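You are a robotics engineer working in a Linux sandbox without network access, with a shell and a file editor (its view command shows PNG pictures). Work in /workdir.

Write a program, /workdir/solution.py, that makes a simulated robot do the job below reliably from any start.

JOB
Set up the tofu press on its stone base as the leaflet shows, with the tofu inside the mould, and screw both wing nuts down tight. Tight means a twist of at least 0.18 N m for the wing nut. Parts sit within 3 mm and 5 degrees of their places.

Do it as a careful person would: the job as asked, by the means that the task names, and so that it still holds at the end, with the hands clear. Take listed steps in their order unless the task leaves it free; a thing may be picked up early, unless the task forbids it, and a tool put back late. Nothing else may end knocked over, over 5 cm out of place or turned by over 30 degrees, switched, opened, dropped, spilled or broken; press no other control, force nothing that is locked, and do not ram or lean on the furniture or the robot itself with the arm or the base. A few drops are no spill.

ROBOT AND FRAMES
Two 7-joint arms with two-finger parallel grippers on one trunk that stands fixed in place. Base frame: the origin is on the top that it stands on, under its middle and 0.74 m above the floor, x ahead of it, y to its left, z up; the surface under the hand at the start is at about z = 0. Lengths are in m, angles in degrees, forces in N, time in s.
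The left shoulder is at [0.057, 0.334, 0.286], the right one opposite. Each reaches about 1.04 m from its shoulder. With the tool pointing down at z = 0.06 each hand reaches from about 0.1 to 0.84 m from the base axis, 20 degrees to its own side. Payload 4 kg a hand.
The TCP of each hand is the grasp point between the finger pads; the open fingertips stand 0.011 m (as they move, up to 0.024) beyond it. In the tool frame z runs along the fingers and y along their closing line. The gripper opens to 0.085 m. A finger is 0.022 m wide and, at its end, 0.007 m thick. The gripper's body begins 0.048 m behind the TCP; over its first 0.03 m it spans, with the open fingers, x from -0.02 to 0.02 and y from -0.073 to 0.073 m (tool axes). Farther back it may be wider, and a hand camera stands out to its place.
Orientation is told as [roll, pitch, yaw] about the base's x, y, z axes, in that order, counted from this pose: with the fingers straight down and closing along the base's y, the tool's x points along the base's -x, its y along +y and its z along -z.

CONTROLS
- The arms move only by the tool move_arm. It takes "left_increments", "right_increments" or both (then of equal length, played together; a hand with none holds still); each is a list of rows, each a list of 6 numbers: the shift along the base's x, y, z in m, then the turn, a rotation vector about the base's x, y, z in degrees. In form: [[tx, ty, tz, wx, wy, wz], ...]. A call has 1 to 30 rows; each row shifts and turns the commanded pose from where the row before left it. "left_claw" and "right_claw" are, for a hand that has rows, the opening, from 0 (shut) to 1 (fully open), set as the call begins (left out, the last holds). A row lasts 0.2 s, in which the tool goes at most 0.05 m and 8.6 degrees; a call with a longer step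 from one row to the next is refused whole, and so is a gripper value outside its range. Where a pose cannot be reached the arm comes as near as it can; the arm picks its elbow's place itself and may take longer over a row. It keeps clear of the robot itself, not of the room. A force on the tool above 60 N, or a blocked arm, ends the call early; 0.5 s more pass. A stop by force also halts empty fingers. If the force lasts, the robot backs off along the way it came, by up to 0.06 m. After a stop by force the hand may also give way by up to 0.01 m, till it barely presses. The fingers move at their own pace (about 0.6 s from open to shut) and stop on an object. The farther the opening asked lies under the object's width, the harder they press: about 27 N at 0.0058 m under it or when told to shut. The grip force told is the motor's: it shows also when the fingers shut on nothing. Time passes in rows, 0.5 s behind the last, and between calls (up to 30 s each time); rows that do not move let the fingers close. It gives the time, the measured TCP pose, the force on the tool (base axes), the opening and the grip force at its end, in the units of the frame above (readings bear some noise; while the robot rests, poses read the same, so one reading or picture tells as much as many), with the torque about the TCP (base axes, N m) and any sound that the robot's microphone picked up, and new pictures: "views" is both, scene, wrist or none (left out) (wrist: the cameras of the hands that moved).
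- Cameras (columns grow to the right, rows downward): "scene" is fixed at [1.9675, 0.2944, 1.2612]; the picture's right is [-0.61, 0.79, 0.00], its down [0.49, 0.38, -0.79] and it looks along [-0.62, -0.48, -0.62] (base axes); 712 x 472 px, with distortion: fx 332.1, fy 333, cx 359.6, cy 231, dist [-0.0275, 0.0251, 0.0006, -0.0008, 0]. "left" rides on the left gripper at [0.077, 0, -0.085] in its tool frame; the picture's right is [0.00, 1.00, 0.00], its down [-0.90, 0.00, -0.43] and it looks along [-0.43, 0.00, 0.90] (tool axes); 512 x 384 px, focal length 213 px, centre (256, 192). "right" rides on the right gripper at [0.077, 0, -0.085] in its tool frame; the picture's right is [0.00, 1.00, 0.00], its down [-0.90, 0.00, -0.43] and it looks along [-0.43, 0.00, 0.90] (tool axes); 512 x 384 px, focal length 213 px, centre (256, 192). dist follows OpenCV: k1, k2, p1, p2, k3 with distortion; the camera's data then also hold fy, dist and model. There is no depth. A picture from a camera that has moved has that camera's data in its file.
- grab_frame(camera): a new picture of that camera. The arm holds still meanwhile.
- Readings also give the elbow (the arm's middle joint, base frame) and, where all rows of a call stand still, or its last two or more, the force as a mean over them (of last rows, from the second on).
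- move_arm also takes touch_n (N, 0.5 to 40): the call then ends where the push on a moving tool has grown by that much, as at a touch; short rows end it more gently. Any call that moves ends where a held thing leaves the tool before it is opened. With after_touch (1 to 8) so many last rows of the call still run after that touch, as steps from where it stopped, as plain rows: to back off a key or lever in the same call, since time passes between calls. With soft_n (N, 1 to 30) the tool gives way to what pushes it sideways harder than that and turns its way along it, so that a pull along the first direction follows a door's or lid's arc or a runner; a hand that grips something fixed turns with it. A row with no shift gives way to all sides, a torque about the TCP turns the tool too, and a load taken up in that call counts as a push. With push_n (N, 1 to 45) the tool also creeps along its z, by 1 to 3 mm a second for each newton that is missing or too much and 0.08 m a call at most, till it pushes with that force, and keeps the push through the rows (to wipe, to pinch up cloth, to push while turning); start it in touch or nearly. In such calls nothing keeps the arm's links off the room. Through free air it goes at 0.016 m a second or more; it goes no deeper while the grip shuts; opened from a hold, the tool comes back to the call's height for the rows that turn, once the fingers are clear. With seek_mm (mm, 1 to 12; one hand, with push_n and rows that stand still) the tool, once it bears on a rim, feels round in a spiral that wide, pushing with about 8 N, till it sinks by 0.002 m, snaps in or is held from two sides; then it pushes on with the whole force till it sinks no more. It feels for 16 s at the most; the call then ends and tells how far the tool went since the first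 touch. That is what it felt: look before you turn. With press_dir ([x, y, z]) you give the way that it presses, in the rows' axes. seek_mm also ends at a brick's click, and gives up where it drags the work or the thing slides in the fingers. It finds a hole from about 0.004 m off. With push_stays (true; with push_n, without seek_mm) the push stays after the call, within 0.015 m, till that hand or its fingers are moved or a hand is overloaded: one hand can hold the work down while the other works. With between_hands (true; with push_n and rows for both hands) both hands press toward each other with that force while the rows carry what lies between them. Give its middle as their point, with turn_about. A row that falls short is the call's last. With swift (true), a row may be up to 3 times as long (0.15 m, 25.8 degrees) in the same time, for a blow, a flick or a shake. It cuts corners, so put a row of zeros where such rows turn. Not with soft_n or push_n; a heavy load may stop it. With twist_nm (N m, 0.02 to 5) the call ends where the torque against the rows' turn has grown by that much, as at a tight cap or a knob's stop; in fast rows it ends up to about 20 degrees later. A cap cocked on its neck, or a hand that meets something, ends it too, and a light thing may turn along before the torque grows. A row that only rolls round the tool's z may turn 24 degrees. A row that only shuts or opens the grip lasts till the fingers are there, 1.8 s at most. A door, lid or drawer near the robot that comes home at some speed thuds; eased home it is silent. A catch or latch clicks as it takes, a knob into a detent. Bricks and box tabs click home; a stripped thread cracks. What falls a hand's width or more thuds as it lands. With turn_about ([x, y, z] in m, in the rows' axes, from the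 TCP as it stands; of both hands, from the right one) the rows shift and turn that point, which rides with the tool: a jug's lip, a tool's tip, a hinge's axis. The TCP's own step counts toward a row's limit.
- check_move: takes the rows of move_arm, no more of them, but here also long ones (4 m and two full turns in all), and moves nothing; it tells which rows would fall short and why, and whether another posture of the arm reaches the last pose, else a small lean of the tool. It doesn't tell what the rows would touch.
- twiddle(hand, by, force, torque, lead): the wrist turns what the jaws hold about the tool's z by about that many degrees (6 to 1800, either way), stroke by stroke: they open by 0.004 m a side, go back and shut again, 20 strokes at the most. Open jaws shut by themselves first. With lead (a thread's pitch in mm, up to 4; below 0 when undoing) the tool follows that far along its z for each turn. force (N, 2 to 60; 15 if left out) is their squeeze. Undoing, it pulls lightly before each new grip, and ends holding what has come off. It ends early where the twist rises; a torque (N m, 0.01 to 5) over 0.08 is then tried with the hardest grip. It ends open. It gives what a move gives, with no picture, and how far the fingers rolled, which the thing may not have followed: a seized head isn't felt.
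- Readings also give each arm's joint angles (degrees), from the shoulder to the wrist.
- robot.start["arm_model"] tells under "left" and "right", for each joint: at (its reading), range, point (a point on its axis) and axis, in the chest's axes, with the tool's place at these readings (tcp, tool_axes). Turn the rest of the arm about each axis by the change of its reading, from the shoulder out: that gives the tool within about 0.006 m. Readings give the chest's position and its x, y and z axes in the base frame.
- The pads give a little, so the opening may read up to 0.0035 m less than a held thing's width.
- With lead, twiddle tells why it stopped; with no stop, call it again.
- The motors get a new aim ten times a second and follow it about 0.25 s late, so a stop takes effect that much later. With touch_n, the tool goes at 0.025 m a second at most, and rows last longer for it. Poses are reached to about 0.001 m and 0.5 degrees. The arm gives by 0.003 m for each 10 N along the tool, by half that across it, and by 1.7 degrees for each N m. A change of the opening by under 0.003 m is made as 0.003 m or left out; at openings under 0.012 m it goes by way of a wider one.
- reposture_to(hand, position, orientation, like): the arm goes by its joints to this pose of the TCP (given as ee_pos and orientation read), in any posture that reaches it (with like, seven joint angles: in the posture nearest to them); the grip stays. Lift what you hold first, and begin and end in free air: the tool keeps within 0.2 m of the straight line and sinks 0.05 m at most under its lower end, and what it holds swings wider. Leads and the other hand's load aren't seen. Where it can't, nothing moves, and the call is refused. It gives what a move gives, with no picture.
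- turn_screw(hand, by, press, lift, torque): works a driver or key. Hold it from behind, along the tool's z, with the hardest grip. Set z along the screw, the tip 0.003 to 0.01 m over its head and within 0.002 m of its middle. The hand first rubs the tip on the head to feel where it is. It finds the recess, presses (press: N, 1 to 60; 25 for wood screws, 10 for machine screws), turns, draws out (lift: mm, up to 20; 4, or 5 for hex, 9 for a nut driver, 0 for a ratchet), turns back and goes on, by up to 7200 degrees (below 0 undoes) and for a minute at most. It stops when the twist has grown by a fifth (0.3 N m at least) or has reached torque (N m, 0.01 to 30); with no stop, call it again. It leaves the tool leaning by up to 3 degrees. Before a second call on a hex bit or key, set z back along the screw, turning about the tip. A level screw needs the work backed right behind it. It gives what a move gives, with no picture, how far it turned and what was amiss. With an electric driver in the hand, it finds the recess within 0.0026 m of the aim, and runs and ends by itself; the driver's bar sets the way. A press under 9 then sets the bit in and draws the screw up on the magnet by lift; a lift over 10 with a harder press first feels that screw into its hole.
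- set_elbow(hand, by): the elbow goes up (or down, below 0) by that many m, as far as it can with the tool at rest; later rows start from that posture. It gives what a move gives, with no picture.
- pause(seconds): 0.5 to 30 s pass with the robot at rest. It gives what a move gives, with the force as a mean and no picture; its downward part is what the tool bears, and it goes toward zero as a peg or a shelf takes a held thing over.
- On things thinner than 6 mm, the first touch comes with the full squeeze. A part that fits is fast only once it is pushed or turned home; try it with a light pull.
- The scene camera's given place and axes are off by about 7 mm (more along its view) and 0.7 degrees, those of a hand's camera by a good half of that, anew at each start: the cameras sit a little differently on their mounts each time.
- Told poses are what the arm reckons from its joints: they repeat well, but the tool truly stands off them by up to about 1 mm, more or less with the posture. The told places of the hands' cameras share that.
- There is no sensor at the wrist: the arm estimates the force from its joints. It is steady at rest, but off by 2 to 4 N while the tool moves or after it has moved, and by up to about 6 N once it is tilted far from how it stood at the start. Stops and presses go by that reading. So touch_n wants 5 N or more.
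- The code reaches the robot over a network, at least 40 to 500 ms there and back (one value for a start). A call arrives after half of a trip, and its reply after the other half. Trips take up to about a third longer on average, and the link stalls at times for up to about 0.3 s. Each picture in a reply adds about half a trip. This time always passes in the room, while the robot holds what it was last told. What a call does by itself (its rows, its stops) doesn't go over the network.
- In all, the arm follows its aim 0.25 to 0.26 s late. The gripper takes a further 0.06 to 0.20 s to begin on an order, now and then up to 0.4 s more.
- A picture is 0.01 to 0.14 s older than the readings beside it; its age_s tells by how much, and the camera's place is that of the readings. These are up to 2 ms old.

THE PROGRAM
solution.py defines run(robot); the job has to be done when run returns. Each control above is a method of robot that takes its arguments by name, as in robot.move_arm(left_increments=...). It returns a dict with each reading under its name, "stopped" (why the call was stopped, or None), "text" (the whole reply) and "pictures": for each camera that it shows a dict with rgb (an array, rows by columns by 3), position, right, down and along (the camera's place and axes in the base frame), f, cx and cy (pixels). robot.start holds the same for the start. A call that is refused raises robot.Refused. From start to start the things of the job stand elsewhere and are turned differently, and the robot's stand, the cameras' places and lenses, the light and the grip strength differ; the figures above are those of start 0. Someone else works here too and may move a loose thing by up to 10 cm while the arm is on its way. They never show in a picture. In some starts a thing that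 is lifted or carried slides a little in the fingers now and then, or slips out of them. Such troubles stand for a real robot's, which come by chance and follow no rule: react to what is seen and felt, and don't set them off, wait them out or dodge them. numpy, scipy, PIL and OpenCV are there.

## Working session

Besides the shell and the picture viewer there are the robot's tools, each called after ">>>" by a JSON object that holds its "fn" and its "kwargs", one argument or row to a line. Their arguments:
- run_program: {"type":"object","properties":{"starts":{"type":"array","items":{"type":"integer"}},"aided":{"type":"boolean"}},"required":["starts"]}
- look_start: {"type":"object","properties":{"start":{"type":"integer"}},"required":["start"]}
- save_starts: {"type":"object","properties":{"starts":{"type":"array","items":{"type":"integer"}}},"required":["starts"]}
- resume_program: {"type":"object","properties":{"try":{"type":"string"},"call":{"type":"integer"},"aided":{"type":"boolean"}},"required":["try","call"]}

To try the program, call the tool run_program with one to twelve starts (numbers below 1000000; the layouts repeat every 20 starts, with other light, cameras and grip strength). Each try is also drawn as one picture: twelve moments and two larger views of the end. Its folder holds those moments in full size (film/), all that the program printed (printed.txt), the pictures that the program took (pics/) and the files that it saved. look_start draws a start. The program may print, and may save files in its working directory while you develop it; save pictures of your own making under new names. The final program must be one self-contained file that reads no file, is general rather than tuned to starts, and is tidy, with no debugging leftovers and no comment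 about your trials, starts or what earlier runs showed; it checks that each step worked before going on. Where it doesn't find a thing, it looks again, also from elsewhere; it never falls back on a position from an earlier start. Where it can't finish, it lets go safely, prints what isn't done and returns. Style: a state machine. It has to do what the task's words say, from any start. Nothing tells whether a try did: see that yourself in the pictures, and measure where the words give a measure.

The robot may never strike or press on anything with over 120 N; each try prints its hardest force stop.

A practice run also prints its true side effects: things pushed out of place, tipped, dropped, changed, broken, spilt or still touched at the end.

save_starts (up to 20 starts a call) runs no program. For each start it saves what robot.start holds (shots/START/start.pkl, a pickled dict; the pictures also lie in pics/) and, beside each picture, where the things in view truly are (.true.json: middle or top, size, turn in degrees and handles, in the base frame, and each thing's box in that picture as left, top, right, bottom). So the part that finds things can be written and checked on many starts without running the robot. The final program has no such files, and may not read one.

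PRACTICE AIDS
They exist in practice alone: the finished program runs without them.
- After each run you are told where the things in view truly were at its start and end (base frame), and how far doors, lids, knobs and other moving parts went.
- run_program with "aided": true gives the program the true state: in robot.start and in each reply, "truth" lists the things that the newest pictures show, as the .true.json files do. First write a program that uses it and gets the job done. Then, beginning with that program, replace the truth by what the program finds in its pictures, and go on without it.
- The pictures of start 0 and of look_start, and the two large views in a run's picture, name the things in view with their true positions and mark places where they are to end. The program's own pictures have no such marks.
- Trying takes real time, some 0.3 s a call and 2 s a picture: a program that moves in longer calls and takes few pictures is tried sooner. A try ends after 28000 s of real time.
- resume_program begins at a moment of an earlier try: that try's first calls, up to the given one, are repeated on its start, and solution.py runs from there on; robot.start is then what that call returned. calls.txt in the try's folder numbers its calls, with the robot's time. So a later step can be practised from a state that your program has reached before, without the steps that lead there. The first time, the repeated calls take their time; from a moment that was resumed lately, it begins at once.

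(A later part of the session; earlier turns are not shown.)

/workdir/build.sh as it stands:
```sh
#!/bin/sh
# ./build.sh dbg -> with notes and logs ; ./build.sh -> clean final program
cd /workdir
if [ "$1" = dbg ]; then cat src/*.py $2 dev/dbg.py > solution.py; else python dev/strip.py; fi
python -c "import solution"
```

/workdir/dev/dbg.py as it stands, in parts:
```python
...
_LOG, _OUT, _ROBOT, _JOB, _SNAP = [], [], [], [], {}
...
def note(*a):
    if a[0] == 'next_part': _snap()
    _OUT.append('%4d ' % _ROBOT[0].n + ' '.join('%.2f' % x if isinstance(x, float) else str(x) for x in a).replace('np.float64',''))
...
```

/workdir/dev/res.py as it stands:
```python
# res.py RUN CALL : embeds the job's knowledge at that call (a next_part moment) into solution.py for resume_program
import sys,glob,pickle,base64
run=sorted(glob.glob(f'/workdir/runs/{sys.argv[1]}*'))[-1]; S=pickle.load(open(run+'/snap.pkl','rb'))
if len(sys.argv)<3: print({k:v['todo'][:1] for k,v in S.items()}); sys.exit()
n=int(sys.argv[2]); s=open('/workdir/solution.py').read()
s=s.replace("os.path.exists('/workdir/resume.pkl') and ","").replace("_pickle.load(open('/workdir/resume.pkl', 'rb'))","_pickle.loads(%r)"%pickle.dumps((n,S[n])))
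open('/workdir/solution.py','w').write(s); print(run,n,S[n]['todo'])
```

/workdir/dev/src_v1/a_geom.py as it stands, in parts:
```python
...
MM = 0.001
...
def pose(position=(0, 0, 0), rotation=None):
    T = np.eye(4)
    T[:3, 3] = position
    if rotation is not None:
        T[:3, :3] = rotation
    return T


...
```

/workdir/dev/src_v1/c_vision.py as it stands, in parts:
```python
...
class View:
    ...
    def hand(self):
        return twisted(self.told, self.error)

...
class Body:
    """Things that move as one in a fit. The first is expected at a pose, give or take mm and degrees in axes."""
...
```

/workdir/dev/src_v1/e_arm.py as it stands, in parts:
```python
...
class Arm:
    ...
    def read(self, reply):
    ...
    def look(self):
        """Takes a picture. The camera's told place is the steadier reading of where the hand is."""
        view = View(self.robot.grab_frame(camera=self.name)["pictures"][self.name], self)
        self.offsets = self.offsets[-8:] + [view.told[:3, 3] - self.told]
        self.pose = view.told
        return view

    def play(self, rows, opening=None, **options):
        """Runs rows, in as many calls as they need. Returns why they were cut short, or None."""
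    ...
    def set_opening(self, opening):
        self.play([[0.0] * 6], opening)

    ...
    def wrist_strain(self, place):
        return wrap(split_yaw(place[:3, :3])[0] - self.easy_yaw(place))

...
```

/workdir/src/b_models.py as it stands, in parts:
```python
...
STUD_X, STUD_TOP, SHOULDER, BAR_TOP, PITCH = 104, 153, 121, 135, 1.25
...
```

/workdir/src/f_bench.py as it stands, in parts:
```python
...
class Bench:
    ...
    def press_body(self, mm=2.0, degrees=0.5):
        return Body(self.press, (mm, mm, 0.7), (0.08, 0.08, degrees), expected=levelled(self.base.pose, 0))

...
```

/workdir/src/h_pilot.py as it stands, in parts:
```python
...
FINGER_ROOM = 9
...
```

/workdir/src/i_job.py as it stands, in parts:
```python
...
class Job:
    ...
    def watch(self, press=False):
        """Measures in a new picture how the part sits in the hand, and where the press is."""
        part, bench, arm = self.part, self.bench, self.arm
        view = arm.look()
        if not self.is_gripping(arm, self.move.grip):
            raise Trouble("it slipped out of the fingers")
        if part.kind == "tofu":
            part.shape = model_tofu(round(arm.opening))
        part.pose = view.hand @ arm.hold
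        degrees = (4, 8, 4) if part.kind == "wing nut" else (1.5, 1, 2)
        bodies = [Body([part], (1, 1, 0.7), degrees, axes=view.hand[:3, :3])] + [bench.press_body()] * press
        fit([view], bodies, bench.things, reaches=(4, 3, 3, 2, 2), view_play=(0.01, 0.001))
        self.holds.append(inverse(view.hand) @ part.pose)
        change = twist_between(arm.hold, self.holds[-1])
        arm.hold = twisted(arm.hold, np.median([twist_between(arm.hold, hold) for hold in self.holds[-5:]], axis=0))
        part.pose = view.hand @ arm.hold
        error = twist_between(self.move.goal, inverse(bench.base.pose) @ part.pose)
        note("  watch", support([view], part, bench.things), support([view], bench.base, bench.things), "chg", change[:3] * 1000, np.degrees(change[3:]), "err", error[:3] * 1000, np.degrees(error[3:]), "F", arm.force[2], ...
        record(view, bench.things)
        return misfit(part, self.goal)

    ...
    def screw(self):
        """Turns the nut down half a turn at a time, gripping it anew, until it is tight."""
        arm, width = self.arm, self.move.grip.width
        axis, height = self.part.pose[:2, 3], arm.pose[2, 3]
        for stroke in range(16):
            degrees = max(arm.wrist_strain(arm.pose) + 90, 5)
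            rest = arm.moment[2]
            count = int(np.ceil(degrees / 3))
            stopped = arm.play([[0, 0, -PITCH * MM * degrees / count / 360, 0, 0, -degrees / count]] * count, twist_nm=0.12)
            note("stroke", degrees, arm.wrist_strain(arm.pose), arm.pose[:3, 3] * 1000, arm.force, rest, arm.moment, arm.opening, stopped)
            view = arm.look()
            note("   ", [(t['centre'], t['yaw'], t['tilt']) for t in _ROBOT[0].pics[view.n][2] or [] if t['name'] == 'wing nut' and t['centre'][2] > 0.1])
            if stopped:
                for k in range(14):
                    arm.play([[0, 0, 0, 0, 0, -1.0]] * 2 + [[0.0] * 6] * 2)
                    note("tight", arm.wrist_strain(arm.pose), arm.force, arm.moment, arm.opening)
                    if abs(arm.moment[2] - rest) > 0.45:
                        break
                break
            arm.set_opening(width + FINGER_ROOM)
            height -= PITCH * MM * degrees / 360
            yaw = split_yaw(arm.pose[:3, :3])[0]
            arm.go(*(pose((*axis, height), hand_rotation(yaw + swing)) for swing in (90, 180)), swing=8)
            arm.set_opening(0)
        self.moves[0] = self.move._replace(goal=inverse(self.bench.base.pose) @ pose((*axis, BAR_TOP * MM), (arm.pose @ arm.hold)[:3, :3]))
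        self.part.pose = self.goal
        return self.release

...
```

>>> {"fn": "resume_program", "kwargs": {
  "try": "018_start1",
  "call": 477,
  "aided": true
}}

```text
start 1: the program ran to its end; ended at 799 s after 268 calls; force stops 0; side effects: tofu nut0 is still touched; picture: runs/020_start1/film.png
truly, at the start (base frame, m): stone press base middle [0.501, 0.011, 0.076], turned 166.0 degrees; drain board middle [0.622, -0.268, 0.019], turned 93.0 degrees; block of tofu middle [0.512, -0.323, 0.023], turned 93.0 degrees; pressing board middle [0.432, -0.327, 0.024], turned 93.0 degrees; round pressure block middle [0.317, -0.356, 0.018], turned 29.0 degrees; press crossbar middle [0.525, 0.4, 0.02], turned -180.0 degrees; long mould board middle [0.54, 0.28, 0.035], turned 90.0 degrees; short mould board middle [0.64, 0.28, 0.035], turned 90.0 degrees; long mould board middle [0.49, 0.28, 0.035], turned 90.0 degrees; short mould board middle [0.59, 0.28, 0.035], turned 90.0 degrees; wing nut middle [0.413, -0.171, 0.014], turned 108.0 degrees; wing nut middle [0.442, 0.32, 0.014], turned 24.0 degrees; tofu press leaflet middle [0.233, 0.017, 0.133], turned 91.0 degrees; mould board tray middle [0.525, 0.315, 0.009], turned 90.0 degrees; tofu tray middle [0.542, -0.272, 0.007], turned 93.0 degrees
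truly, at the end (base frame, m): stone press base middle [0.501, 0.011, 0.076], turned 166.0 degrees; drain board middle [0.501, 0.011, 0.036], turned 166.0 degrees; pressing board middle [0.5, 0.011, 0.093], turned 166.0 degrees; round pressure block middle [0.5, 0.011, 0.102], turned 24.0 degrees; press crossbar middle [0.501, 0.011, 0.128], turned 166.0 degrees; long mould board middle [0.508, 0.044, 0.06], turned 166.0 degrees; short mould board middle [0.554, -0.002, 0.06], turned 76.0 degrees; long mould board middle [0.492, -0.022, 0.06], turned 166.0 degrees; short mould board middle [0.446, 0.024, 0.06], turned 76.0 degrees; wing nut middle [0.401, 0.035, 0.169], turned 104.0 degrees; wing nut middle [0.4, 0.036, 0.153], turned -40.0 degrees; tofu press leaflet middle [0.233, 0.017, 0.133], turned 91.0 degrees; mould board tray middle [0.525, 0.315, 0.009], turned 90.0 degrees; tofu tray middle [0.542, -0.272, 0.007], turned 93.0 degrees
566 wing nut: it does not sit in its place
574 wing nut: it is not where it was seen
745 wing nut: it does not go home
```

```bash
cd /workdir && ./n 020 477 660 'next_part|carry|release|inspect |plan [a-z]|pick [a-z]|examine [a-z]|recover' | cut -c1-230
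```

```text
 483 examine 0.56 [446.1 321.37 14.19] [-0.21 0.98 0.02] T[-1 0 0]/90
 483 plan [('left', 'pass on', 0, 48, [420, 266, 100]), ('right', 'fit', 0, 57, [400, 34, 141])]
 490 pick 0.72 [0.8 -0.5 0.51] 19.20 20.70 [0.7 0.2 1.]
 493 watch 0.42 0.24 chg [-0.18 -0.48 -0.06] [1.08 -1.34 0.67] err [-5.17 -67.88 -66.28] [-45.71 -35.01 15.76] F -1.20 T[-1 -1 -1]/91
 495 take_over wing nut
 496 watch 0.42 0.54 chg [0.02 -0.05 -0.04] [-0.36 -0.09 -1.62] err [-0.62 -0.62 0.01] [0.82 -0.09 0.08] F 0.70 T[-1 -2 1]/34
 503 pick 0.37 [0.35 -0.52 0.33] 43.60 20.90 [1.2 2.1 1.6]
 509 watch 0.36 0.00 chg [-1.11 -0.03 -0.36] [0.91 -2.41 3.22] err [34.94 -229.92 -41.96] [-29.3 -10.09 -8.09] F 1.60 T[-1 -1 0]/34
 511 lower wing nut
 512 watch 0.42 0.75 chg [-0.95 0.02 -0.32] [1.06 -1.8 3.27] err [0.2 1.15 26.24] [1.43 0.12 -1.07] F -0.30 T[-1 0 2]/3
 514 watch 0.44 0.71 chg [-0.39 -0.31 -0.2] [1.27 -0.42 1.79] err [0.54 0.38 17.63] [0.26 -0.33 -0.8] F 0.00 T[-1 -1 1]/5
 516 watch 0.50 0.65 chg [-0.34 -0.36 -0.13] [0.92 0.02 1.84] err [0.27 0.4 14.94] [0.45 -0.09 -1.06] F 0.10 T[-1 0 2]/4
 518 watch 0.53 0.63 chg [-0.18 -0.4 -0.11] [1.22 -0.35 1.43] err [0.26 0.46 12.42] [0.43 -0.46 -0.71] F -0.30 T[-1 -1 1]/5
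 520 watch 0.54 0.64 chg [-0.04 -0.01 -0.11] [0.09 0.35 1.08] err [-0.02 -0.84 12.67] [0.4 -0.55 -1.08] F -0.20 T[-1 0 1]/5
 522 watch 0.55 0.63 chg [0.04 -0.09 -0.01] [-0.13 1.3 0.15] err [0.2 0.07 12.5] [-0.27 -0.54 -0.72] F 0.10 T[0 0 2]/5
 524 watch 0.55 0.62 chg [-0.04 -0.03 0.] [-0.36 0.96 -0.15] err [0.22 -0.07 8.63] [-0.37 -0.55 -0.7] F 0.00 T[-1 0 1]/5
 526 watch 0.51 0.63 chg [0.24 0.05 -0.08] [-0.73 2.24 -0.76] err [-0.11 -0.15 8.07] [-1.06 -0.37 -0.18] F 0.10 T[-1 0 2]/4
 526 BLOCKED 8.07
 526 try_again wing nut
 527 lower wing nut
 528 watch 0.52 0.63 chg [0.56 0.07 -0.14] [-0.89 3.49 -0.8] err [-0.25 0.01 16.18] [-1.25 -0.22 -0.05] F 0.00 T[0 0 2]/4
 530 watch 0.58 0.62 chg [0.59 0.13 -0.16] [-1.06 3.66 -0.55] err [-0.43 0.46 13.74] [-1.71 -0.04 0.57] F 1.20 T[-1 0 1]/3
 532 watch 0.60 0.64 chg [0.54 0.18 -0.11] [-0.9 3.61 0.08] err [0.44 -0.72 12.47] [-2.7 -1. 0.11] F 1.00 T[0 1 2]/2
 534 watch 0.63 0.61 chg [0.3 0.23 -0.16] [-1.14 1.7 -0.21] err [-0.33 0.46 12.39] [-1.35 0.14 0.13] F -0.10 T[0 0 2]/1
 536 watch 0.63 0.62 chg [0.17 0.23 -0.18] [-1.15 0.79 -0.16] err [-0.41 -0.46 12.8] [-1.25 -0.15 0.28] F -0.10 T[-1 1 1]/0
 538 watch 0.65 0.73 chg [0.06 0.2 -0.19] [-0.92 -0.19 -0.11] err [-0.13 -0.14 12.62] [-0.54 0.53 0.36] F -1.30 T[0 1 1]/1
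 540 watch 0.65 0.69 chg [0.05 0.16 -0.13] [-0.48 -0.11 0.14] err [-0.23 -0.05 8.2] [-0.69 0.9 0.36] F 1.60 T[0 0 2]/1
 542 watch 0.59 0.71 chg [0.63 0.29 0.07] [-0.86 2.64 0.1] err [0.55 0.19 -1.5] [-0.01 -0.21 -0.17] F 0.80 T[-1 0 1]/0
 542 screw wing nut
 543 stop: stopped in row 3 (right hand): the torque grew by the amount asked; the commanded pose is now the measured one
 543 stroke 143.44 49.81 [400.91 37.13 170.85] [-0.4 0.2 0.9] -0.08 [-0.14 -0.2 0.01] 43.60 stopped in row 3 (right hand): the torque grew by the amount asked; the comman
 544 [([0.4, 0.035, 0.154], 3.0, 0)]
 545 tight 48.02 [-0.1 0.3 0.5] [-0.14 -0.15 0.05] 43.60
 546 tight 45.83 [-0.7 1.5 0.1] [-0.2 -0.24 0.04] 43.60
 547 tight 44.14 [-0.3 0.8 1.9] [-0.16 -0.19 0.18] 43.60
 548 tight 42.05 [0.1 0.6 0.8] [-0.19 -0.19 0.24] 43.60
 549 tight 40.06 [0.8 -0.1 1.1] [0.08 -0.07 0.21] 43.60
 550 tight 38.05 [0.5 0.3 0.8] [-0.09 -0.01 0.16] 43.60
 551 tight 36.06 [1.6 -0.9 -1.2] [-0.04 -0.17 0.17] 43.60
 552 tight 33.87 [1.2 -0.5 0.8] [-0.21 -0.19 0.19] 43.60
 553 tight 31.97 [1.8 -0.6 1.4] [-0.15 -0.2 0.15] 43.60
 554 tight 29.98 [1.3 -1.7 -0.5] [-0.03 -0.33 0.14] 43.60
 555 tight 27.90 [1.2 -0.2 0.3] [-0.29 -0.16 0.08] 43.60
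 556 tight 26.01 [1.9 -1.4 -0.5] [-0.12 0.01 0.09] 43.60
 557 tight 23.91 [2.1 -0.4 -1.2] [-0.18 -0.16 0.12] 43.60
 558 tight 21.61 [3. -1.9 1.3] [0.02 -0.19 0.05] 43.60
 566 INSPECT wing nut 0.33 [-0.44 -0.26 1.83] [-0.39 1.71 -0.93] T[-1 0 5]/0
 566 PRINT wing nut: it does not sit in its place
 574 examine 0.30 [400.13 36.47 148.09] [0.05 -0.04 1.] T[0 -1 5]/0
 574 nearby [(0.15)]
 574 PRINT wing nut: it is not where it was seen
 582 examine 0.64 [413.89 -173.04 12.37] [0.31 0.95 -0.07] T[-1 2 2]/90
 582 plan [('right', 'pass on', 0, 20, [506, -267, 103]), ('left', 'fit', 0, 54, [401, 34, 142])]
 589 pick 0.56 [0.24 -0.08 0.85] 20.40 20.70 [0. 2.2 1.2]
 592 watch 0.47 0.06 chg [0.36 -0.36 0.08] [0.33 -1.57 1.29] err [121.94 -62.71 -70.89] [43.68 0.36 -105.67] F 0.00 T[-1 2 1]/93
 595 take_over wing nut
 596 watch 0.53 0.33 chg [0.71 -0.42 0.18] [-1.83 -1.19 2.12] err [2.28 0.44 0.07] [-0.14 -0.03 -0.99] F -0.90 T[-1 1 2]/55
 604 pick 0.53 [-0.35 0.07 -0.25] 43.60 20.40 [1.9 2.7 0.2]
 611 watch 0.52 0.00 chg [0.22 -0.07 0.15] [1.04 3.42 0.35] err [-172.42 267.83 -37.74] [66.59 -15.57 118.26] F 0.20 T[-1 1 1]/55
 614 lower wing nut
 615 watch 0.51 0.41 chg [0.09 0.18 -0.06] [-0.9 0.78 -0.45] err [1.17 -1.43 27.19] [-0.5 0.64 -0.17] F -0.60 T[-1 1 2]/0
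 617 watch 0.54 0.36 chg [0.35 0.19 0.05] [-0.44 1.88 -0.81] err [0.05 0.79 17.66] [-0.04 1. -0.07] F 0.30 T[-1 0 2]/1
 619 watch 0.57 0.34 chg [0.49 0.23 0.09] [-0.11 2.55 -0.2] err [0.11 -0.27 15.64] [-0.09 0.68 -0.05] F -0.60 T[0 1 2]/1
 621 watch 0.58 0.34 chg [0.44 0.12 0.08] [0.15 2.05 0.05] err [0.12 -0.39 15.02] [-0.67 0.99 -0.03] F 0.70 T[-1 0 1]/2
 621 BLOCKED 15.02
 621 try_again wing nut
 622 lower wing nut
 623 watch 0.58 0.38 chg [0.09 0.09 -0.14] [0.18 0.97 0.5] err [-0.95 -0.06 23.56] [-1.02 2.36 -0.02] F -0.70 T[-1 0 2]/1
 625 watch 0.62 0.33 chg [0.04 -0.13 -0.03] [-0.03 0.22 -0.01] err [0.43 0.22 17.9] [0.13 0.13 -0.02] F -1.90 T[-1 1 1]/4
 627 watch 0.59 0.32 chg [0.09 0.01 0.04] [-0.02 0.49 0.17] err [0.1 0.33 15.63] [-0.03 -0.26 -0.07] F -0.60 T[-1 0 1]/4
 629 watch 0.60 0.33 chg [0.05 -0.01 0.03] [-0.08 0.36 0.03] err [0.37 0.41 14.67] [-0.02 -0.24 -0.1] F -0.60 T[-1 0 1]/4
 629 BLOCKED 14.67
 629 try_again wing nut
 630 lower wing nut
 631 watch 0.59 0.34 chg [0.03 0.05 -0.11] [-0.03 0.11 0.34] err [0.28 0.38 22.8] [-0.07 -0.1 -0.16] F -1.40 T[-1 0 1]/4
 633 watch 0.61 0.34 chg [-0.06 -0.16 -0.04] [0.25 -0.27 0.1] err [0.24 -0.06 17.94] [-0.07 -0.14 -0.18] F -0.60 T[0 1 1]/4
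 635 watch 0.59 0.32 chg [0.11 0.06 0.] [-0.07 0.26 -0.17] err [-0.47 -0.59 15.91] [-0.07 0.51 0.35] F 0.10 T[-1 0 1]/4
 637 watch 0.59 0.33 chg [0.01 -0.04 0.02] [0.2 -0.01 0.01] err [0.16 -0.25 14.86] [-0.17 -0.02 -0.19] F 0.10 T[-1 1 1]/4
 637 BLOCKED 14.86
 637 try_again wing nut
 638 lower wing nut
 639 watch 0.56 0.35 chg [-0.01 0. -0.12] [0.04 -0.38 0.23] err [-1.01 -0.08 23.3] [0.03 0.34 0.22] F -0.50 T[0 1 2]/4
 641 watch 0.61 0.33 chg [0.01 -0.1 0.02] [0.32 0.05 0.17] err [0.88 -0.55 16.98] [-0.3 -0.3 -0.31] F 0.20 T[-1 0 1]/4
 643 watch 0.57 0.34 chg [0.09 0.08 0.] [-0.11 0.14 -0.19] err [0.08 -0.33 15.] [-0.14 0.38 0.29] F 0.10 T[-1 1 1]/4
 645 watch 0.59 0.32 chg [-0. 0.03 0.02] [0.02 -0.07 0.07] err [0.11 -0.3 14.94] [0.09 -0. -0.11] F 0.40 T[-1 0 1]/4
 645 BLOCKED 14.94
 645 try_again wing nut
 646 lower wing nut
 647 watch 0.56 0.34 chg [0.02 -0.01 -0.09] [0.03 -0.13 0.21] err [-0.09 -0.34 23.15] [0.12 -0.01 -0.27] F -1.00 T[-1 0 1]/4
 649 watch 0.61 0.33 chg [0.01 -0.11 0.01] [0.18 0.1 -0.06] err [0.16 -0.17 17.53] [0.05 -0.08 0.27] F -1.10 T[0 1 1]/4
 651 watch 0.59 0.32 chg [0.03 -0. 0.02] [-0.02 0.01 -0.08] err [-0.02 0. 15.31] [0.05 -0.02 0.34] F 1.60 T[-1 1 2]/4
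 653 watch 0.59 0.33 chg [0.03 0.01 0.01] [0.01 0.03 -0.04] err [0.17 0.03 14.75] [-0.21 0.02 0.02] F 4.20 T[0 1 1]/4
 655 watch 0.60 0.33 chg [0.03 -0. 0.01] [0.01 -0.02 -0.11] err [0.14 0.09 14.6] [-0.23 0.05 0.] F 7.90 T[-1 1 1]/4
 657 watch 0.58 0.32 chg [-0.07 0.05 -0.01] [-0.17 -0.24 0.] err [0.15 0.09 14.8] [-0.25 0.01 0.01] F 1.20 T[0 1 1]/4
 657 BLOCKED 14.80
 657 try_again wing nut
 658 lower wing nut
 659 watch 0.57 0.34 chg [-0.04 0.04 -0.06] [-0.11 -0.1 0.22] err [-0.16 0.86 23.12] [-0.22 0.06 0.01] F -0.30 T[-1 1 1]/4
```

View /workdir/runs/020_start1/film.png

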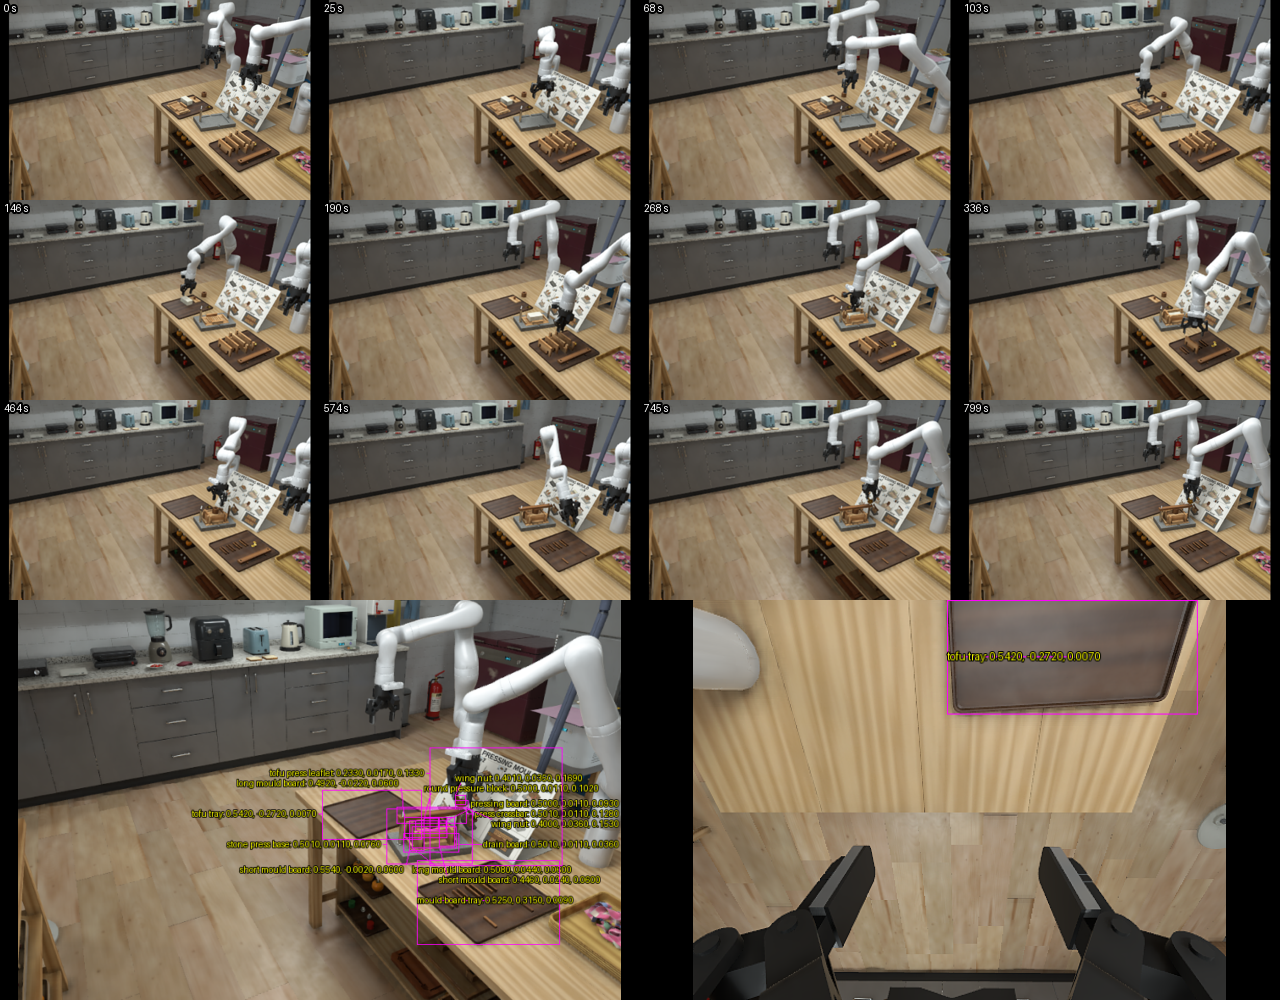

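```bash
cd /workdir && python - <<'E'
def sub(f,a,b,c=1):
    s=open(f).read(); assert a in s,(f,a); open(f,'w').write(s.replace(a,b,c))
f='src/i_job.py'
sub(f,'''        degrees = (4, 8, 4) if part.kind == "wing nut" else (1.5, 1, 2)
        bodies = [Body([part], (1, 1, 0.7), degrees, axes=view.hand[:3, :3])] + [bench.press_body()] * press
''','''        degrees, expected = ((0.7, 0.7, 3), self.holds[0]) if part.kind == "wing nut" else ((1.5, 1, 2), arm.hold)
        bodies = [Body([part], (1, 1, 0.7), degrees, view.hand @ expected, view.hand[:3, :3])] + [bench.press_body()] * press
''')
s=open(f).read()
a=s.index('        for stroke in range(16):'); b=s.index('            arm.set_opening(width + FINGER_ROOM)\n            height')
s=s[:a]+'''        def T():
            view = arm.look()
            return [(t['centre'], t['yaw'], t['tilt']) for t in _ROBOT[0].pics[view.n][2] or [] if t['name'] == 'wing nut' and t['centre'][2] > 0.1 and np.hypot(*(t['centre'][:2] - axis)) < 0.03]
        for stroke in range(16):
            degrees = max(arm.wrist_strain(arm.pose) + 90, 5)
            rest = arm.moment[2]
            count = int(np.ceil(degrees / 3))
            stopped = arm.play([[0, 0, -PITCH * MM * degrees / count / 360, 0, 0, -degrees / count]] * count, twist_nm=0.35)
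            note("stroke", degrees, arm.wrist_strain(arm.pose), arm.pose[:3, 3] * 1000, arm.force, rest, arm.moment, arm.opening, T())
            if stopped:
                for k in range(14):
                    arm.play([[0, 0, 0, 0, 0, -1.0]] * 2 + [[0.0] * 6] * 2)
                    note("tight", arm.wrist_strain(arm.pose), arm.force, arm.moment, arm.opening, T())
                    if abs(arm.moment[2]) > 1.5:
                        break
                break
'''+s[b:]
open(f,'w').write(s)
E
./build.sh dbg && python dev/res.py 018_start1 477
```

```text
/workdir/runs/018_start1 477 ['wing nut', 'wing nut']
```

>>> {"fn": "resume_program", "kwargs": {
  "try": "018_start1",
  "call": 477,
  "aided": true
}}

```text
start 1: the program ran to its end; ended at 1033 s after 295 calls; force stops 0; side effects: tofu nut0 is still touched; picture: runs/021_start1/film.png
truly, at the start (base frame, m): stone press base middle [0.501, 0.011, 0.076], turned 166.0 degrees; drain board middle [0.622, -0.268, 0.019], turned 93.0 degrees; block of tofu middle [0.512, -0.323, 0.023], turned 93.0 degrees; pressing board middle [0.432, -0.327, 0.024], turned 93.0 degrees; round pressure block middle [0.317, -0.356, 0.018], turned 29.0 degrees; press crossbar middle [0.525, 0.4, 0.02], turned -180.0 degrees; long mould board middle [0.54, 0.28, 0.035], turned 90.0 degrees; short mould board middle [0.64, 0.28, 0.035], turned 90.0 degrees; long mould board middle [0.49, 0.28, 0.035], turned 90.0 degrees; short mould board middle [0.59, 0.28, 0.035], turned 90.0 degrees; wing nut middle [0.413, -0.171, 0.014], turned 108.0 degrees; wing nut middle [0.442, 0.32, 0.014], turned 24.0 degrees; tofu press leaflet middle [0.233, 0.017, 0.133], turned 91.0 degrees; mould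 board tray middle [0.525, 0.315, 0.009], turned 90.0 degrees; tofu tray middle [0.542, -0.272, 0.007], turned 93.0 degrees
truly, at the end (base frame, m): stone press base middle [0.501, 0.011, 0.076], turned 166.0 degrees; drain board middle [0.501, 0.011, 0.036], turned 166.0 degrees; block of tofu middle [0.501, 0.012, 0.056], turned 166.0 degrees; pressing board middle [0.5, 0.011, 0.093], turned 166.0 degrees; round pressure block middle [0.5, 0.011, 0.102], turned 24.0 degrees; press crossbar middle [0.501, 0.01, 0.128], turned 166.0 degrees; long mould board middle [0.508, 0.044, 0.06], turned 166.0 degrees; short mould board middle [0.554, -0.002, 0.06], turned 76.0 degrees; long mould board middle [0.492, -0.022, 0.06], turned 166.0 degrees; short mould board middle [0.446, 0.024, 0.06], turned 76.0 degrees; wing nut middle [0.4, 0.035, 0.161], turned 106.0 degrees; wing nut middle [0.4, 0.035, 0.146], turned -17.0 degrees; tofu press leaflet middle [0.233, 0.017, 0.133], turned 91.0 degrees; mould board tray middle [0.525, 0.315, 0.009], turned 90.0 degrees; tofu tray middle [0.542, -0.272, 0.007], turned 93.0 degrees
637 wing nut: it does not sit in its place
645 wing nut: it is not where it was seen
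772 wing nut: it does not go home
```

```bash
cd /workdir && ./n 021 477 900 'next_part|carry|release|inspect |plan [a-z]|pick [a-z]|examine [a-z]|recover' | cut -c1-200
```

```text
 483 examine 0.56 [445.65 321.37 13.8] [-0.2 0.98 0.] T[-1 0 0]/90
 483 plan [('left', 'pass on', 0, 48, [420, 266, 100]), ('right', 'fit', 0, 57, [400, 34, 141])]
 490 pick 0.65 [0.13 -0.51 -0.05] 19.20 21.30 [0.7 0.1 0.8]
 493 watch 0.34 0.19 chg [0.16 -0.43 -0.08] [-0.03 -0.16 1.45] err [-5.08 -68. -65.78] [-46.5 -34.01 16.37] F 0.40 T[-1 0 -1]/90
 495 take_over wing nut
 496 watch 0.48 0.52 chg [-0.2 -0.24 -0.05] [-0.08 0. 0.12] err [0.3 -0.02 -0.4] [-0.15 0.42 -0.39] F 0.90 T[-1 -1 0]/34
 503 pick 0.30 [0.19 -0.48 0.26] 43.60 20.80 [3.7 1.8 0.8]
 509 watch 0.38 0.00 chg [-0.64 0.08 -0.14] [0.18 -0.1 -0.17] err [36.7 -230.09 -42.22] [-31.81 -8.61 -8.38] F 0.80 T[-1 -1 1]/34
 511 lower wing nut
 512 watch 0.48 0.73 chg [-0.3 -0.12 -0.35] [-0.08 0.03 0.24] err [-0.34 1.63 26.66] [-0.1 -0. 0.73] F 0.50 T[0 0 2]/1
 514 watch 0.49 0.71 chg [-0.01 -0.17 -0.24] [0.11 0.03 -0.58] err [0.93 0.15 16.95] [-0.1 -0.09 0.35] F 0.40 T[-1 0 2]/1
 516 watch 0.50 0.71 chg [-0.06 -0.14 -0.15] [0.06 -0.03 -0.43] err [-0.31 -0.63 15.13] [-0.09 -0.09 -0.04] F -0.20 T[-1 0 2]/1
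 518 watch 0.49 0.70 chg [-0.16 -0.1 -0.04] [-0.01 0.02 0.37] err [0.08 -0. 12.23] [-0.08 -0.13 -0.06] F 0.30 T[-1 0 2]/1
 520 watch 0.48 0.71 chg [-0.15 -0.01 -0.01] [-0.01 0.01 0.16] err [-0.01 0.03 8.91] [-0.12 -0.1 -0.21] F 1.20 T[-1 0 1]/1
 522 watch 0.47 0.70 chg [-0.29 -0.17 0.02] [-0.19 0.09 1.48] err [0.66 0.38 -1.97] [0.52 0.21 -0.28] F 1.00 T[-1 0 2]/0
 522 screw wing nut
 525 stroke 138.50 -89.60 [401.69 34.4 170.12] [0.1 -1.6 -2.4] 0.13 [-0.14 -0.19 0.07] 43.60 [([0.4, 0.035, 0.153], -137.0, 0)]
 532 stroke 180.32 -90.44 [400.64 35.07 168.96] [-1.6 2.9 0.9] 0.10 [-0.09 -0.04 0.07] 43.60 [([0.4, 0.035, 0.152], 43.0, 0)]
 538 stroke 179.41 -89.79 [401.84 34.37 169.06] [2.6 -0.7 -1.] -0.02 [-0.27 -0.21 -0.02] 43.60 [([0.4, 0.035, 0.152], -136.0, 0)]
 545 stroke 180.29 -90.13 [401.54 34.57 169.18] [-2.7 -3. 1.4] -0.09 [0.02 -0.22 0.02] 43.60 [([0.4, 0.035, 0.151], 44.0, 0)]
 551 stroke 179.65 -89.60 [401.04 34.97 167.98] [-2.6 3.6 0.2] 0.05 [-0.25 -0.01 -0.04] 43.60 [([0.4, 0.035, 0.151], -135.0, 0)]
 558 stroke 180.21 -89.68 [401.29 35.01 167.68] [1.1 2.6 -2.2] -0.09 [-0.21 -0.04 0.] 43.60 [([0.4, 0.035, 0.15], 45.0, 0)]
 565 stroke 180.38 -89.99 [401.19 34.99 167.18] [1.9 4.1 0.1] 0.02 [-0.23 -0.2 0.04] 43.60 [([0.4, 0.035, 0.149], -135.0, 0)]
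 571 stroke 179.77 -90.18 [401.24 34.91 167.17] [-0.1 2.8 1.7] 0.03 [-0.02 -0.39 0.05] 43.60 [([0.4, 0.035, 0.149], 46.0, 0)]
 577 stroke 179.76 -90.37 [401.34 34.91 165.56] [2.4 -1. -0.2] 0.13 [-0.1 -0.11 0.] 43.60 [([0.4, 0.035, 0.148], -134.0, 0)]
 583 stroke 179.82 -90.21 [400.92 34.91 165.97] [0.7 3.8 0.4] 0.05 [-0.14 -0.26 -0.01] 43.60 [([0.4, 0.035, 0.147], 46.0, 0)]
 589 stroke 179.55 -89.51 [400.92 34.89 164.28] [0.6 3.4 -0.1] -0.06 [0.1 -0.35 0.04] 43.60 [([0.4, 0.035, 0.147], -133.0, 0)]
 596 stroke 180.47 -90.23 [401.52 34.59 163.17] [3.3 0.3 0.4] 0.10 [-0.04 0.05 0.05] 43.60 [([0.4, 0.035, 0.146], 46.0, 0)]
 600 stop: stopped in row 22 (right hand): the torque grew by the amount asked; the commanded pose is now the measured one
 601 stroke 179.80 26.36 [400.96 35.39 163.47] [-0.5 1.1 1.] -0.02 [-0.14 -0.13 -0.05] 43.60 [([0.4, 0.035, 0.146], -16.0, 0)]
 603 tight 25.25 [-0.2 1. 0.2] [-0.02 -0.15 0.21] 43.60 [([0.4, 0.035, 0.146], -16.0, 0)]
 605 tight 23.26 [0.6 2. 0.] [-0.24 -0.26 0.23] 43.60 [([0.4, 0.035, 0.146], -16.0, 0)]
 607 tight 21.19 [-0.1 1.4 0.4] [-0.12 -0.01 0.19] 43.60 [([0.4, 0.035, 0.146], -17.0, 0)]
 609 tight 19.39 [0. 0.3 0.3] [-0.08 -0.13 0.26] 43.60 [([0.4, 0.035, 0.146], -17.0, 0)]
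 611 tight 17.40 [-0.2 -0.2 1.2] [-0.08 -0.07 0.19] 43.60 [([0.4, 0.035, 0.146], -17.0, 0)]
 613 tight 15.39 [-1.1 1.4 0.2] [-0.32 -0.23 0.14] 43.60 [([0.4, 0.035, 0.146], -17.0, 0)]
 615 tight 13.41 [-1.7 1. -0.7] [-0.3 -0.4 0.19] 43.20 [([0.4, 0.035, 0.146], -18.0, 0)]
 617 tight 11.00 [-0.7 -0.8 0.] [0. -0.14 0.07] 43.20 [([0.4, 0.035, 0.146], -18.0, 0)]
 619 tight 9.10 [-1.6 -0.3 1.] [0.02 -0.32 -0.01] 42.30 [([0.4, 0.035, 0.146], -18.0, 0)]
 621 tight 7.10 [-1.3 0.3 -0.2] [0.07 -0.41 -0.05] 42.00 [([0.4, 0.035, 0.146], -18.0, 0)]
 623 tight 4.91 [-1.1 1.8 1.3] [-0.27 -0.28 -0.06] 41.60 [([0.4, 0.035, 0.146], -18.0, 0)]
 625 tight 2.91 [0.4 0.9 0.9] [-0.2 -0.29 -0.23] 41.30 [([0.4, 0.035, 0.146], -18.0, 0)]
 627 tight 1.00 [0.4 2.5 0.4] [-0.21 -0.29 -0.19] 40.80 [([0.4, 0.035, 0.146], -17.0, 0)]
 629 tight -1.49 [-0.5 1.4 -0.6] [-0.25 -0.08 -0.16] 40.00 [([0.4, 0.035, 0.146], -17.0, 0)]
 637 INSPECT wing nut 0.29 [-0.38 -1.13 0.65] [-0.11 -0.77 1.33] T[-2 0 -1]/0
 637 PRINT wing nut: it does not sit in its place
 645 examine 0.00 [395.17 41.16 8.8] [0. 1. 0.] T[5 -6 137]/0
 645 nearby []
 645 PRINT wing nut: it is not where it was seen
 653 examine 0.66 [413.74 -173.11 12.2] [0.31 0.95 -0.07] T[-1 2 2]/90
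 653 plan [('right', 'pass on', 0, 20, [506, -267, 103]), ('left', 'fit', 0, 54, [401, 34, 142])]
 660 pick 0.59 [-0.34 -0.08 0.25] 20.80 21.60 [-0.9 0.5 2.1]
 663 watch 0.53 0.06 chg [0.14 -0.43 -0.28] [0.01 -0.53 0.41] err [121.8 -63.4 -70.35] [42.97 0.05 -106.12] F -1.60 T[-2 1 1]/92
 666 take_over wing nut
 667 watch 0.43 0.36 chg [0.37 -0.94 -0.05] [-0.17 -0.15 1.95] err [-0.94 1.17 -0.95] [0.12 0.02 -0.32] F -1.00 T[-1 1 2]/55
 675 pick 0.56 [-0.26 0.03 0.3] 43.60 20.70 [2.9 2. -0.1]
 682 watch 0.48 0.00 chg [0.09 0.13 -0.15] [0.1 0.48 -0.69] err [-175.89 268.04 -38.89] [68.5 -15.42 118.33] F -0.10 T[-1 1 2]/55
 685 lower wing nut
 686 watch 0.43 0.39 chg [0. -0.13 -0.15] [-0.02 -0.09 0.53] err [0.61 0.05 27.81] [-0.02 -0.33 -0.93] F -0.90 T[-1 1 1]/2
 688 watch 0.51 0.40 chg [0.26 0.07 -0.07] [-0.08 0.18 -0.23] err [0.01 0.09 17.91] [0.1 0.19 0.1] F -1.00 T[-2 0 1]/2
 690 watch 0.54 0.40 chg [0.25 0.04 -0.01] [-0.09 0.06 -0.09] err [-0.19 0.08 15.41] [0.07 0.27 0.18] F -0.70 T[-1 0 1]/2
 692 watch 0.57 0.38 chg [0.23 0. -0.01] [0.02 0.05 0.04] err [-0.3 -0. 12.73] [-0.1 -0.25 0.16] F 0.20 T[-1 0 1]/2
 694 watch 0.53 0.38 chg [0.03 0.01 0.02] [-0.02 0.02 0.19] err [-0.1 -0.13 9.35] [-0.11 -0.27 0.14] F 2.70 T[-2 1 1]/2
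 696 watch 0.54 0.37 chg [-0.01 0.02 0.03] [-0.01 0.05 0.13] err [0.48 -0.06 6.98] [-0.08 -0.2 0.1] F 1.00 T[-1 1 1]/2
 696 BLOCKED 6.98
 696 try_again wing nut
 697 lower wing nut
 698 watch 0.55 0.39 chg [-0.01 -0.01 0.03] [-0.01 -0.04 -0.02] err [-0.53 -0.05 14.87] [-0.01 0.23 0.08] F -0.70 T[-1 0 1]/2
 700 watch 0.56 0.40 chg [0. 0.02 0.01] [0.01 0.01 0.13] err [-0.32 -0.05 12.43] [-0. 0.16 -0.03] F 0.00 T[-1 0 1]/2
 702 watch 0.53 0.39 chg [0.02 0.03 -0.01] [0.01 0. 0.02] err [0.11 -0.23 8.39] [-0.06 0.11 -0.01] F 0.00 T[-1 1 1]/2
 704 watch 0.54 0.38 chg [-0.01 -0.02 0.] [-0. -0.02 -0.09] err [0.47 0.02 7.] [0.03 0.17 -0.03] F 0.60 T[-1 1 1]/2
 704 BLOCKED 7.00
 704 try_again wing nut
 705 lower wing nut
 706 watch 0.54 0.38 chg [0.01 0.01 0.01] [0.02 -0.05 -0.01] err [0.1 -0.18 15.04] [-0.09 -0.25 -0.03] F -0.10 T[-2 1 1]/2
 708 watch 0.58 0.40 chg [-0. -0.01 0.04] [0.01 0.01 0.02] err [0.27 -0.16 12.61] [-0.12 -0.28 -0.05] F -0.60 T[-1 1 1]/2
 710 watch 0.53 0.39 chg [0.03 0.04 0.03] [0.01 0.03 0.19] err [0.24 -0.15 8.68] [-0.13 -0.29 -0.07] F -0.20 T[-1 1 1]/2
 712 watch 0.54 0.37 chg [-0.01 -0.02 -0.01] [-0.03 -0.01 -0.06] err [0.44 0.02 6.95] [0.01 0.19 -0.03] F -0.70 T[-1 1 1]/2
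 712 BLOCKED 6.95
 712 try_again wing nut
 713 lower wing nut
 714 watch 0.54 0.38 chg [0.02 -0. -0.02] [-0.05 -0.02 -0.1] err [-0.31 0.29 15.51] [-0.02 0.21 -0.07] F -1.50 T[-2 0 1]/2
 716 watch 0.57 0.38 chg [0. -0.01 -0.02] [0.01 0.01 -0.07] err [-0.17 0.26 12.47] [-0.02 0.19 -0.03] F -0.10 T[-1 0 1]/2
 718 watch 0.54 0.37 chg [0.01 0.02 0.02] [-0.02 0.03 0.1] err [-0.01 0.13 9.39] [-0.04 0.16 -0.01] F 3.20 T[-1 0 1]/2
 720 watch 0.52 0.38 chg [-0.1 -0.04 -0.02] [0.06 0.08 -0.11] err [0.31 -0.05 8.71] [-0.01 0.17 0.03] F -1.30 T[-1 1 1]/3
 720 BLOCKED 8.71
 720 try_again wing nut
 721 lower wing nut
 722 watch 0.44 0.40 chg [-0.13 -0.17 -0.02] [0. 0.02 -0.48] err [0.04 0.09 17.2] [0. 0.26 0.05] F -1.50 T[-2 0 1]/3
 724 watch 0.47 0.36 chg [-0.13 -0.17 -0.01] [0.01 0.01 -0.43] err [0.3 0.36 14.05] [0.22 -0.25 0.1] F -0.10 T[-1 0 2]/2
 726 watch 0.52 0.39 chg [-0.01 -0.08 -0.04] [0.03 0.03 -0.25] err [0.14 -0.08 13.1] [0.18 -0.14 0.29] F -0.30 T[-1 1 2]/2
 728 watch 0.49 0.39 chg [0.01 0.08 -0.02] [0.05 0.08 0.27] err [0.14 -0.09 8.87] [0.09 -0.15 0.28] F 1.80 T[-1 1 2]/2
 730 watch 0.52 0.39 chg [-0.01 0.07 0.01] [-0.01 0.08 0.27] err [0.74 0.09 6.6] [0.2 -0.11 0.23] F 0.40 T[-1 1 1]/2
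 730 BLOCKED 6.60
 730 try_again wing nut
 731 lower wing nut
 732 watch 0.50 0.38 chg [-0.03 -0.11 -0.02] [-0.05 -0.01 -0.26] err [0.26 -0.07 14.85] [0.17 -0.08 0.3] F -1.90 T[-1 1 2]/2
 734 watch 0.53 0.39 chg [0.03 0.12 -0.03] [-0.03 0.04 0.2] err [0.33 -0.3 12.34] [-0.35 0.01 -0.41] F -1.20 T[-1 1 1]/2
 736 watch 0.51 0.38 chg [-0.01 -0.1 -0.03] [0.01 -0.05 -0.27] err [-0.63 0.14 12.31] [0.14 -0.07 0.08] F -1.40 T[-1 0 1]/2
 738 watch 0.51 0.39 chg [-0. -0.1 -0.01] [-0.01 -0.03 -0.27] err [0.43 -0.16 13.38] [0.16 -0.06 0.33] F -0.50 T[-1 1 1]/2
 740 watch 0.53 0.38 chg [0.04 0.12 -0.03] [-0.02 0.03 0.26] err [0.35 -0.39 11.96] [-0.34 0.02 -0.16] F -1.10 T[-1 1 2]/2
 742 watch 0.54 0.37 chg [0.01 -0.02 -0.04] [-0.02 0. -0.08] err [-0.37 0.19 13.03] [0.26 0.44 -0.19] F -0.60 T[-1 0 2]/3
 744 watch 0.54 0.36 chg [0.01 0.01 -0.02] [0.02 0.02 0.1] err [-0.71 0.44 9.78] [0.25 0.37 -0.17] F 1.20 T[-1 0 1]/3
 744 BLOCKED 9.78
 744 try_again wing nut
 745 lower wing nut
 746 watch 0.47 0.37 chg [-0.09 -0.18 0.06] [-0.09 -0.02 -0.37] err [-0.52 0.36 18.02] [0.29 0.42 -0.15] F -1.10 T[-1 0 2]/3
 748 watch 0.49 0.40 chg [-0.03 -0.08 0.03] [-0.03 0.01 -0.08] err [-0.23 0.2 14.8] [0.19 -0.06 0.42] F -0.70 T[-1 0 1]/2
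 750 watch 0.54 0.38 chg [0.01 0.09 -0.02] [0.02 0.01 0.23] err [-0.22 -0.19 12.48] [-0.36 0.01 -0.11] F -0.80 T[-1 0 1]/2
 752 watch 0.53 0.36 chg [-0.01 0.06 0.02] [-0.01 0.02 0.21] err [-0.03 -0.21 9.18] [-0.36 0.02 -0.25] F 1.00 T[-1 0 2]/2
 754 watch 0.53 0.36 chg [-0.11 0.1 0.02] [0.03 -0.04 0.12] err [0.02 -0.32 8.91] [-0.35 0.05 -0.28] F -1.50 T[-1 1 2]/2
 754 BLOCKED 8.91
 754 try_again wing nut
 755 lower wing nut
 756 watch 0.46 0.38 chg [-0.16 -0.19 0.01] [-0.1 -0.09 -0.29] err [-0.03 -0.28 17.4] [-0.32 0.06 -0.3] F -0.30 T[-1 1 1]/2
 758 watch 0.52 0.39 chg [-0.09 -0.09 -0.] [-0.06 -0.04 -0.19] err [0.12 0.22 13.85] [0.22 -0.11 0.23] F -0.30 T[-1 0 2]/1
 760 watch 0.52 0.35 chg [-0.01 0.03 0.03] [0.02 0.03 0.04] err [-0.07 0.25 9.34] [0.19 -0.14 0.09] F 0.60 T[0 0 1]/1
 762 watch 0.52 0.36 chg [-0. 0.02 0.02] [-0.01 0.01 0.05] err [0.08 0.13 9.13] [0.19 -0.16 0.02] F 0.20 T[-1 0 2]/1
 762 BLOCKED 9.13
 762 try_again wing nut
 763 lower wing nut
 764 watch 0.48 0.40 chg [-0.07 -0.18 0.01] [-0.07 -0.04 -0.27] err [0.01 0.32 17.34] [0.27 -0.07 0.3] F -1.70 T[-1 0 1]/1
 766 watch 0.53 0.39 chg [-0.03 -0.03 0.02] [-0.01 -0. -0.01] err [0.13 0.07 14.49] [0.24 -0.09 0.26] F -1.70 T[-1 0 1]/1
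 768 watch 0.55 0.37 chg [0.02 0.09 -0.05] [-0.04 0.02 0.1] err [0.07 -0.14 12.29] [-0.26 0.03 -0.35] F -1.20 T[-1 0 1]/2
 770 watch 0.54 0.37 chg [0. -0. -0.03] [-0.01 -0.02 -0.01] err [0.28 -0.19 8.72] [-0.22 0.03 -0.3] F 1.30 T[-1 1 1]/2
 772 watch 0.54 0.36 chg [-0.01 0.02 -0.04] [0. -0. 0.03] err [0.68 0.03 6.59] [-0.2 0.04 -0.34] F 0.40 T[-1 1 1]/2
 772 BLOCKED 6.59
 772 try_again wing nut
 772 PRINT wing nut: it does not go home
 772 cpu 13.42
```

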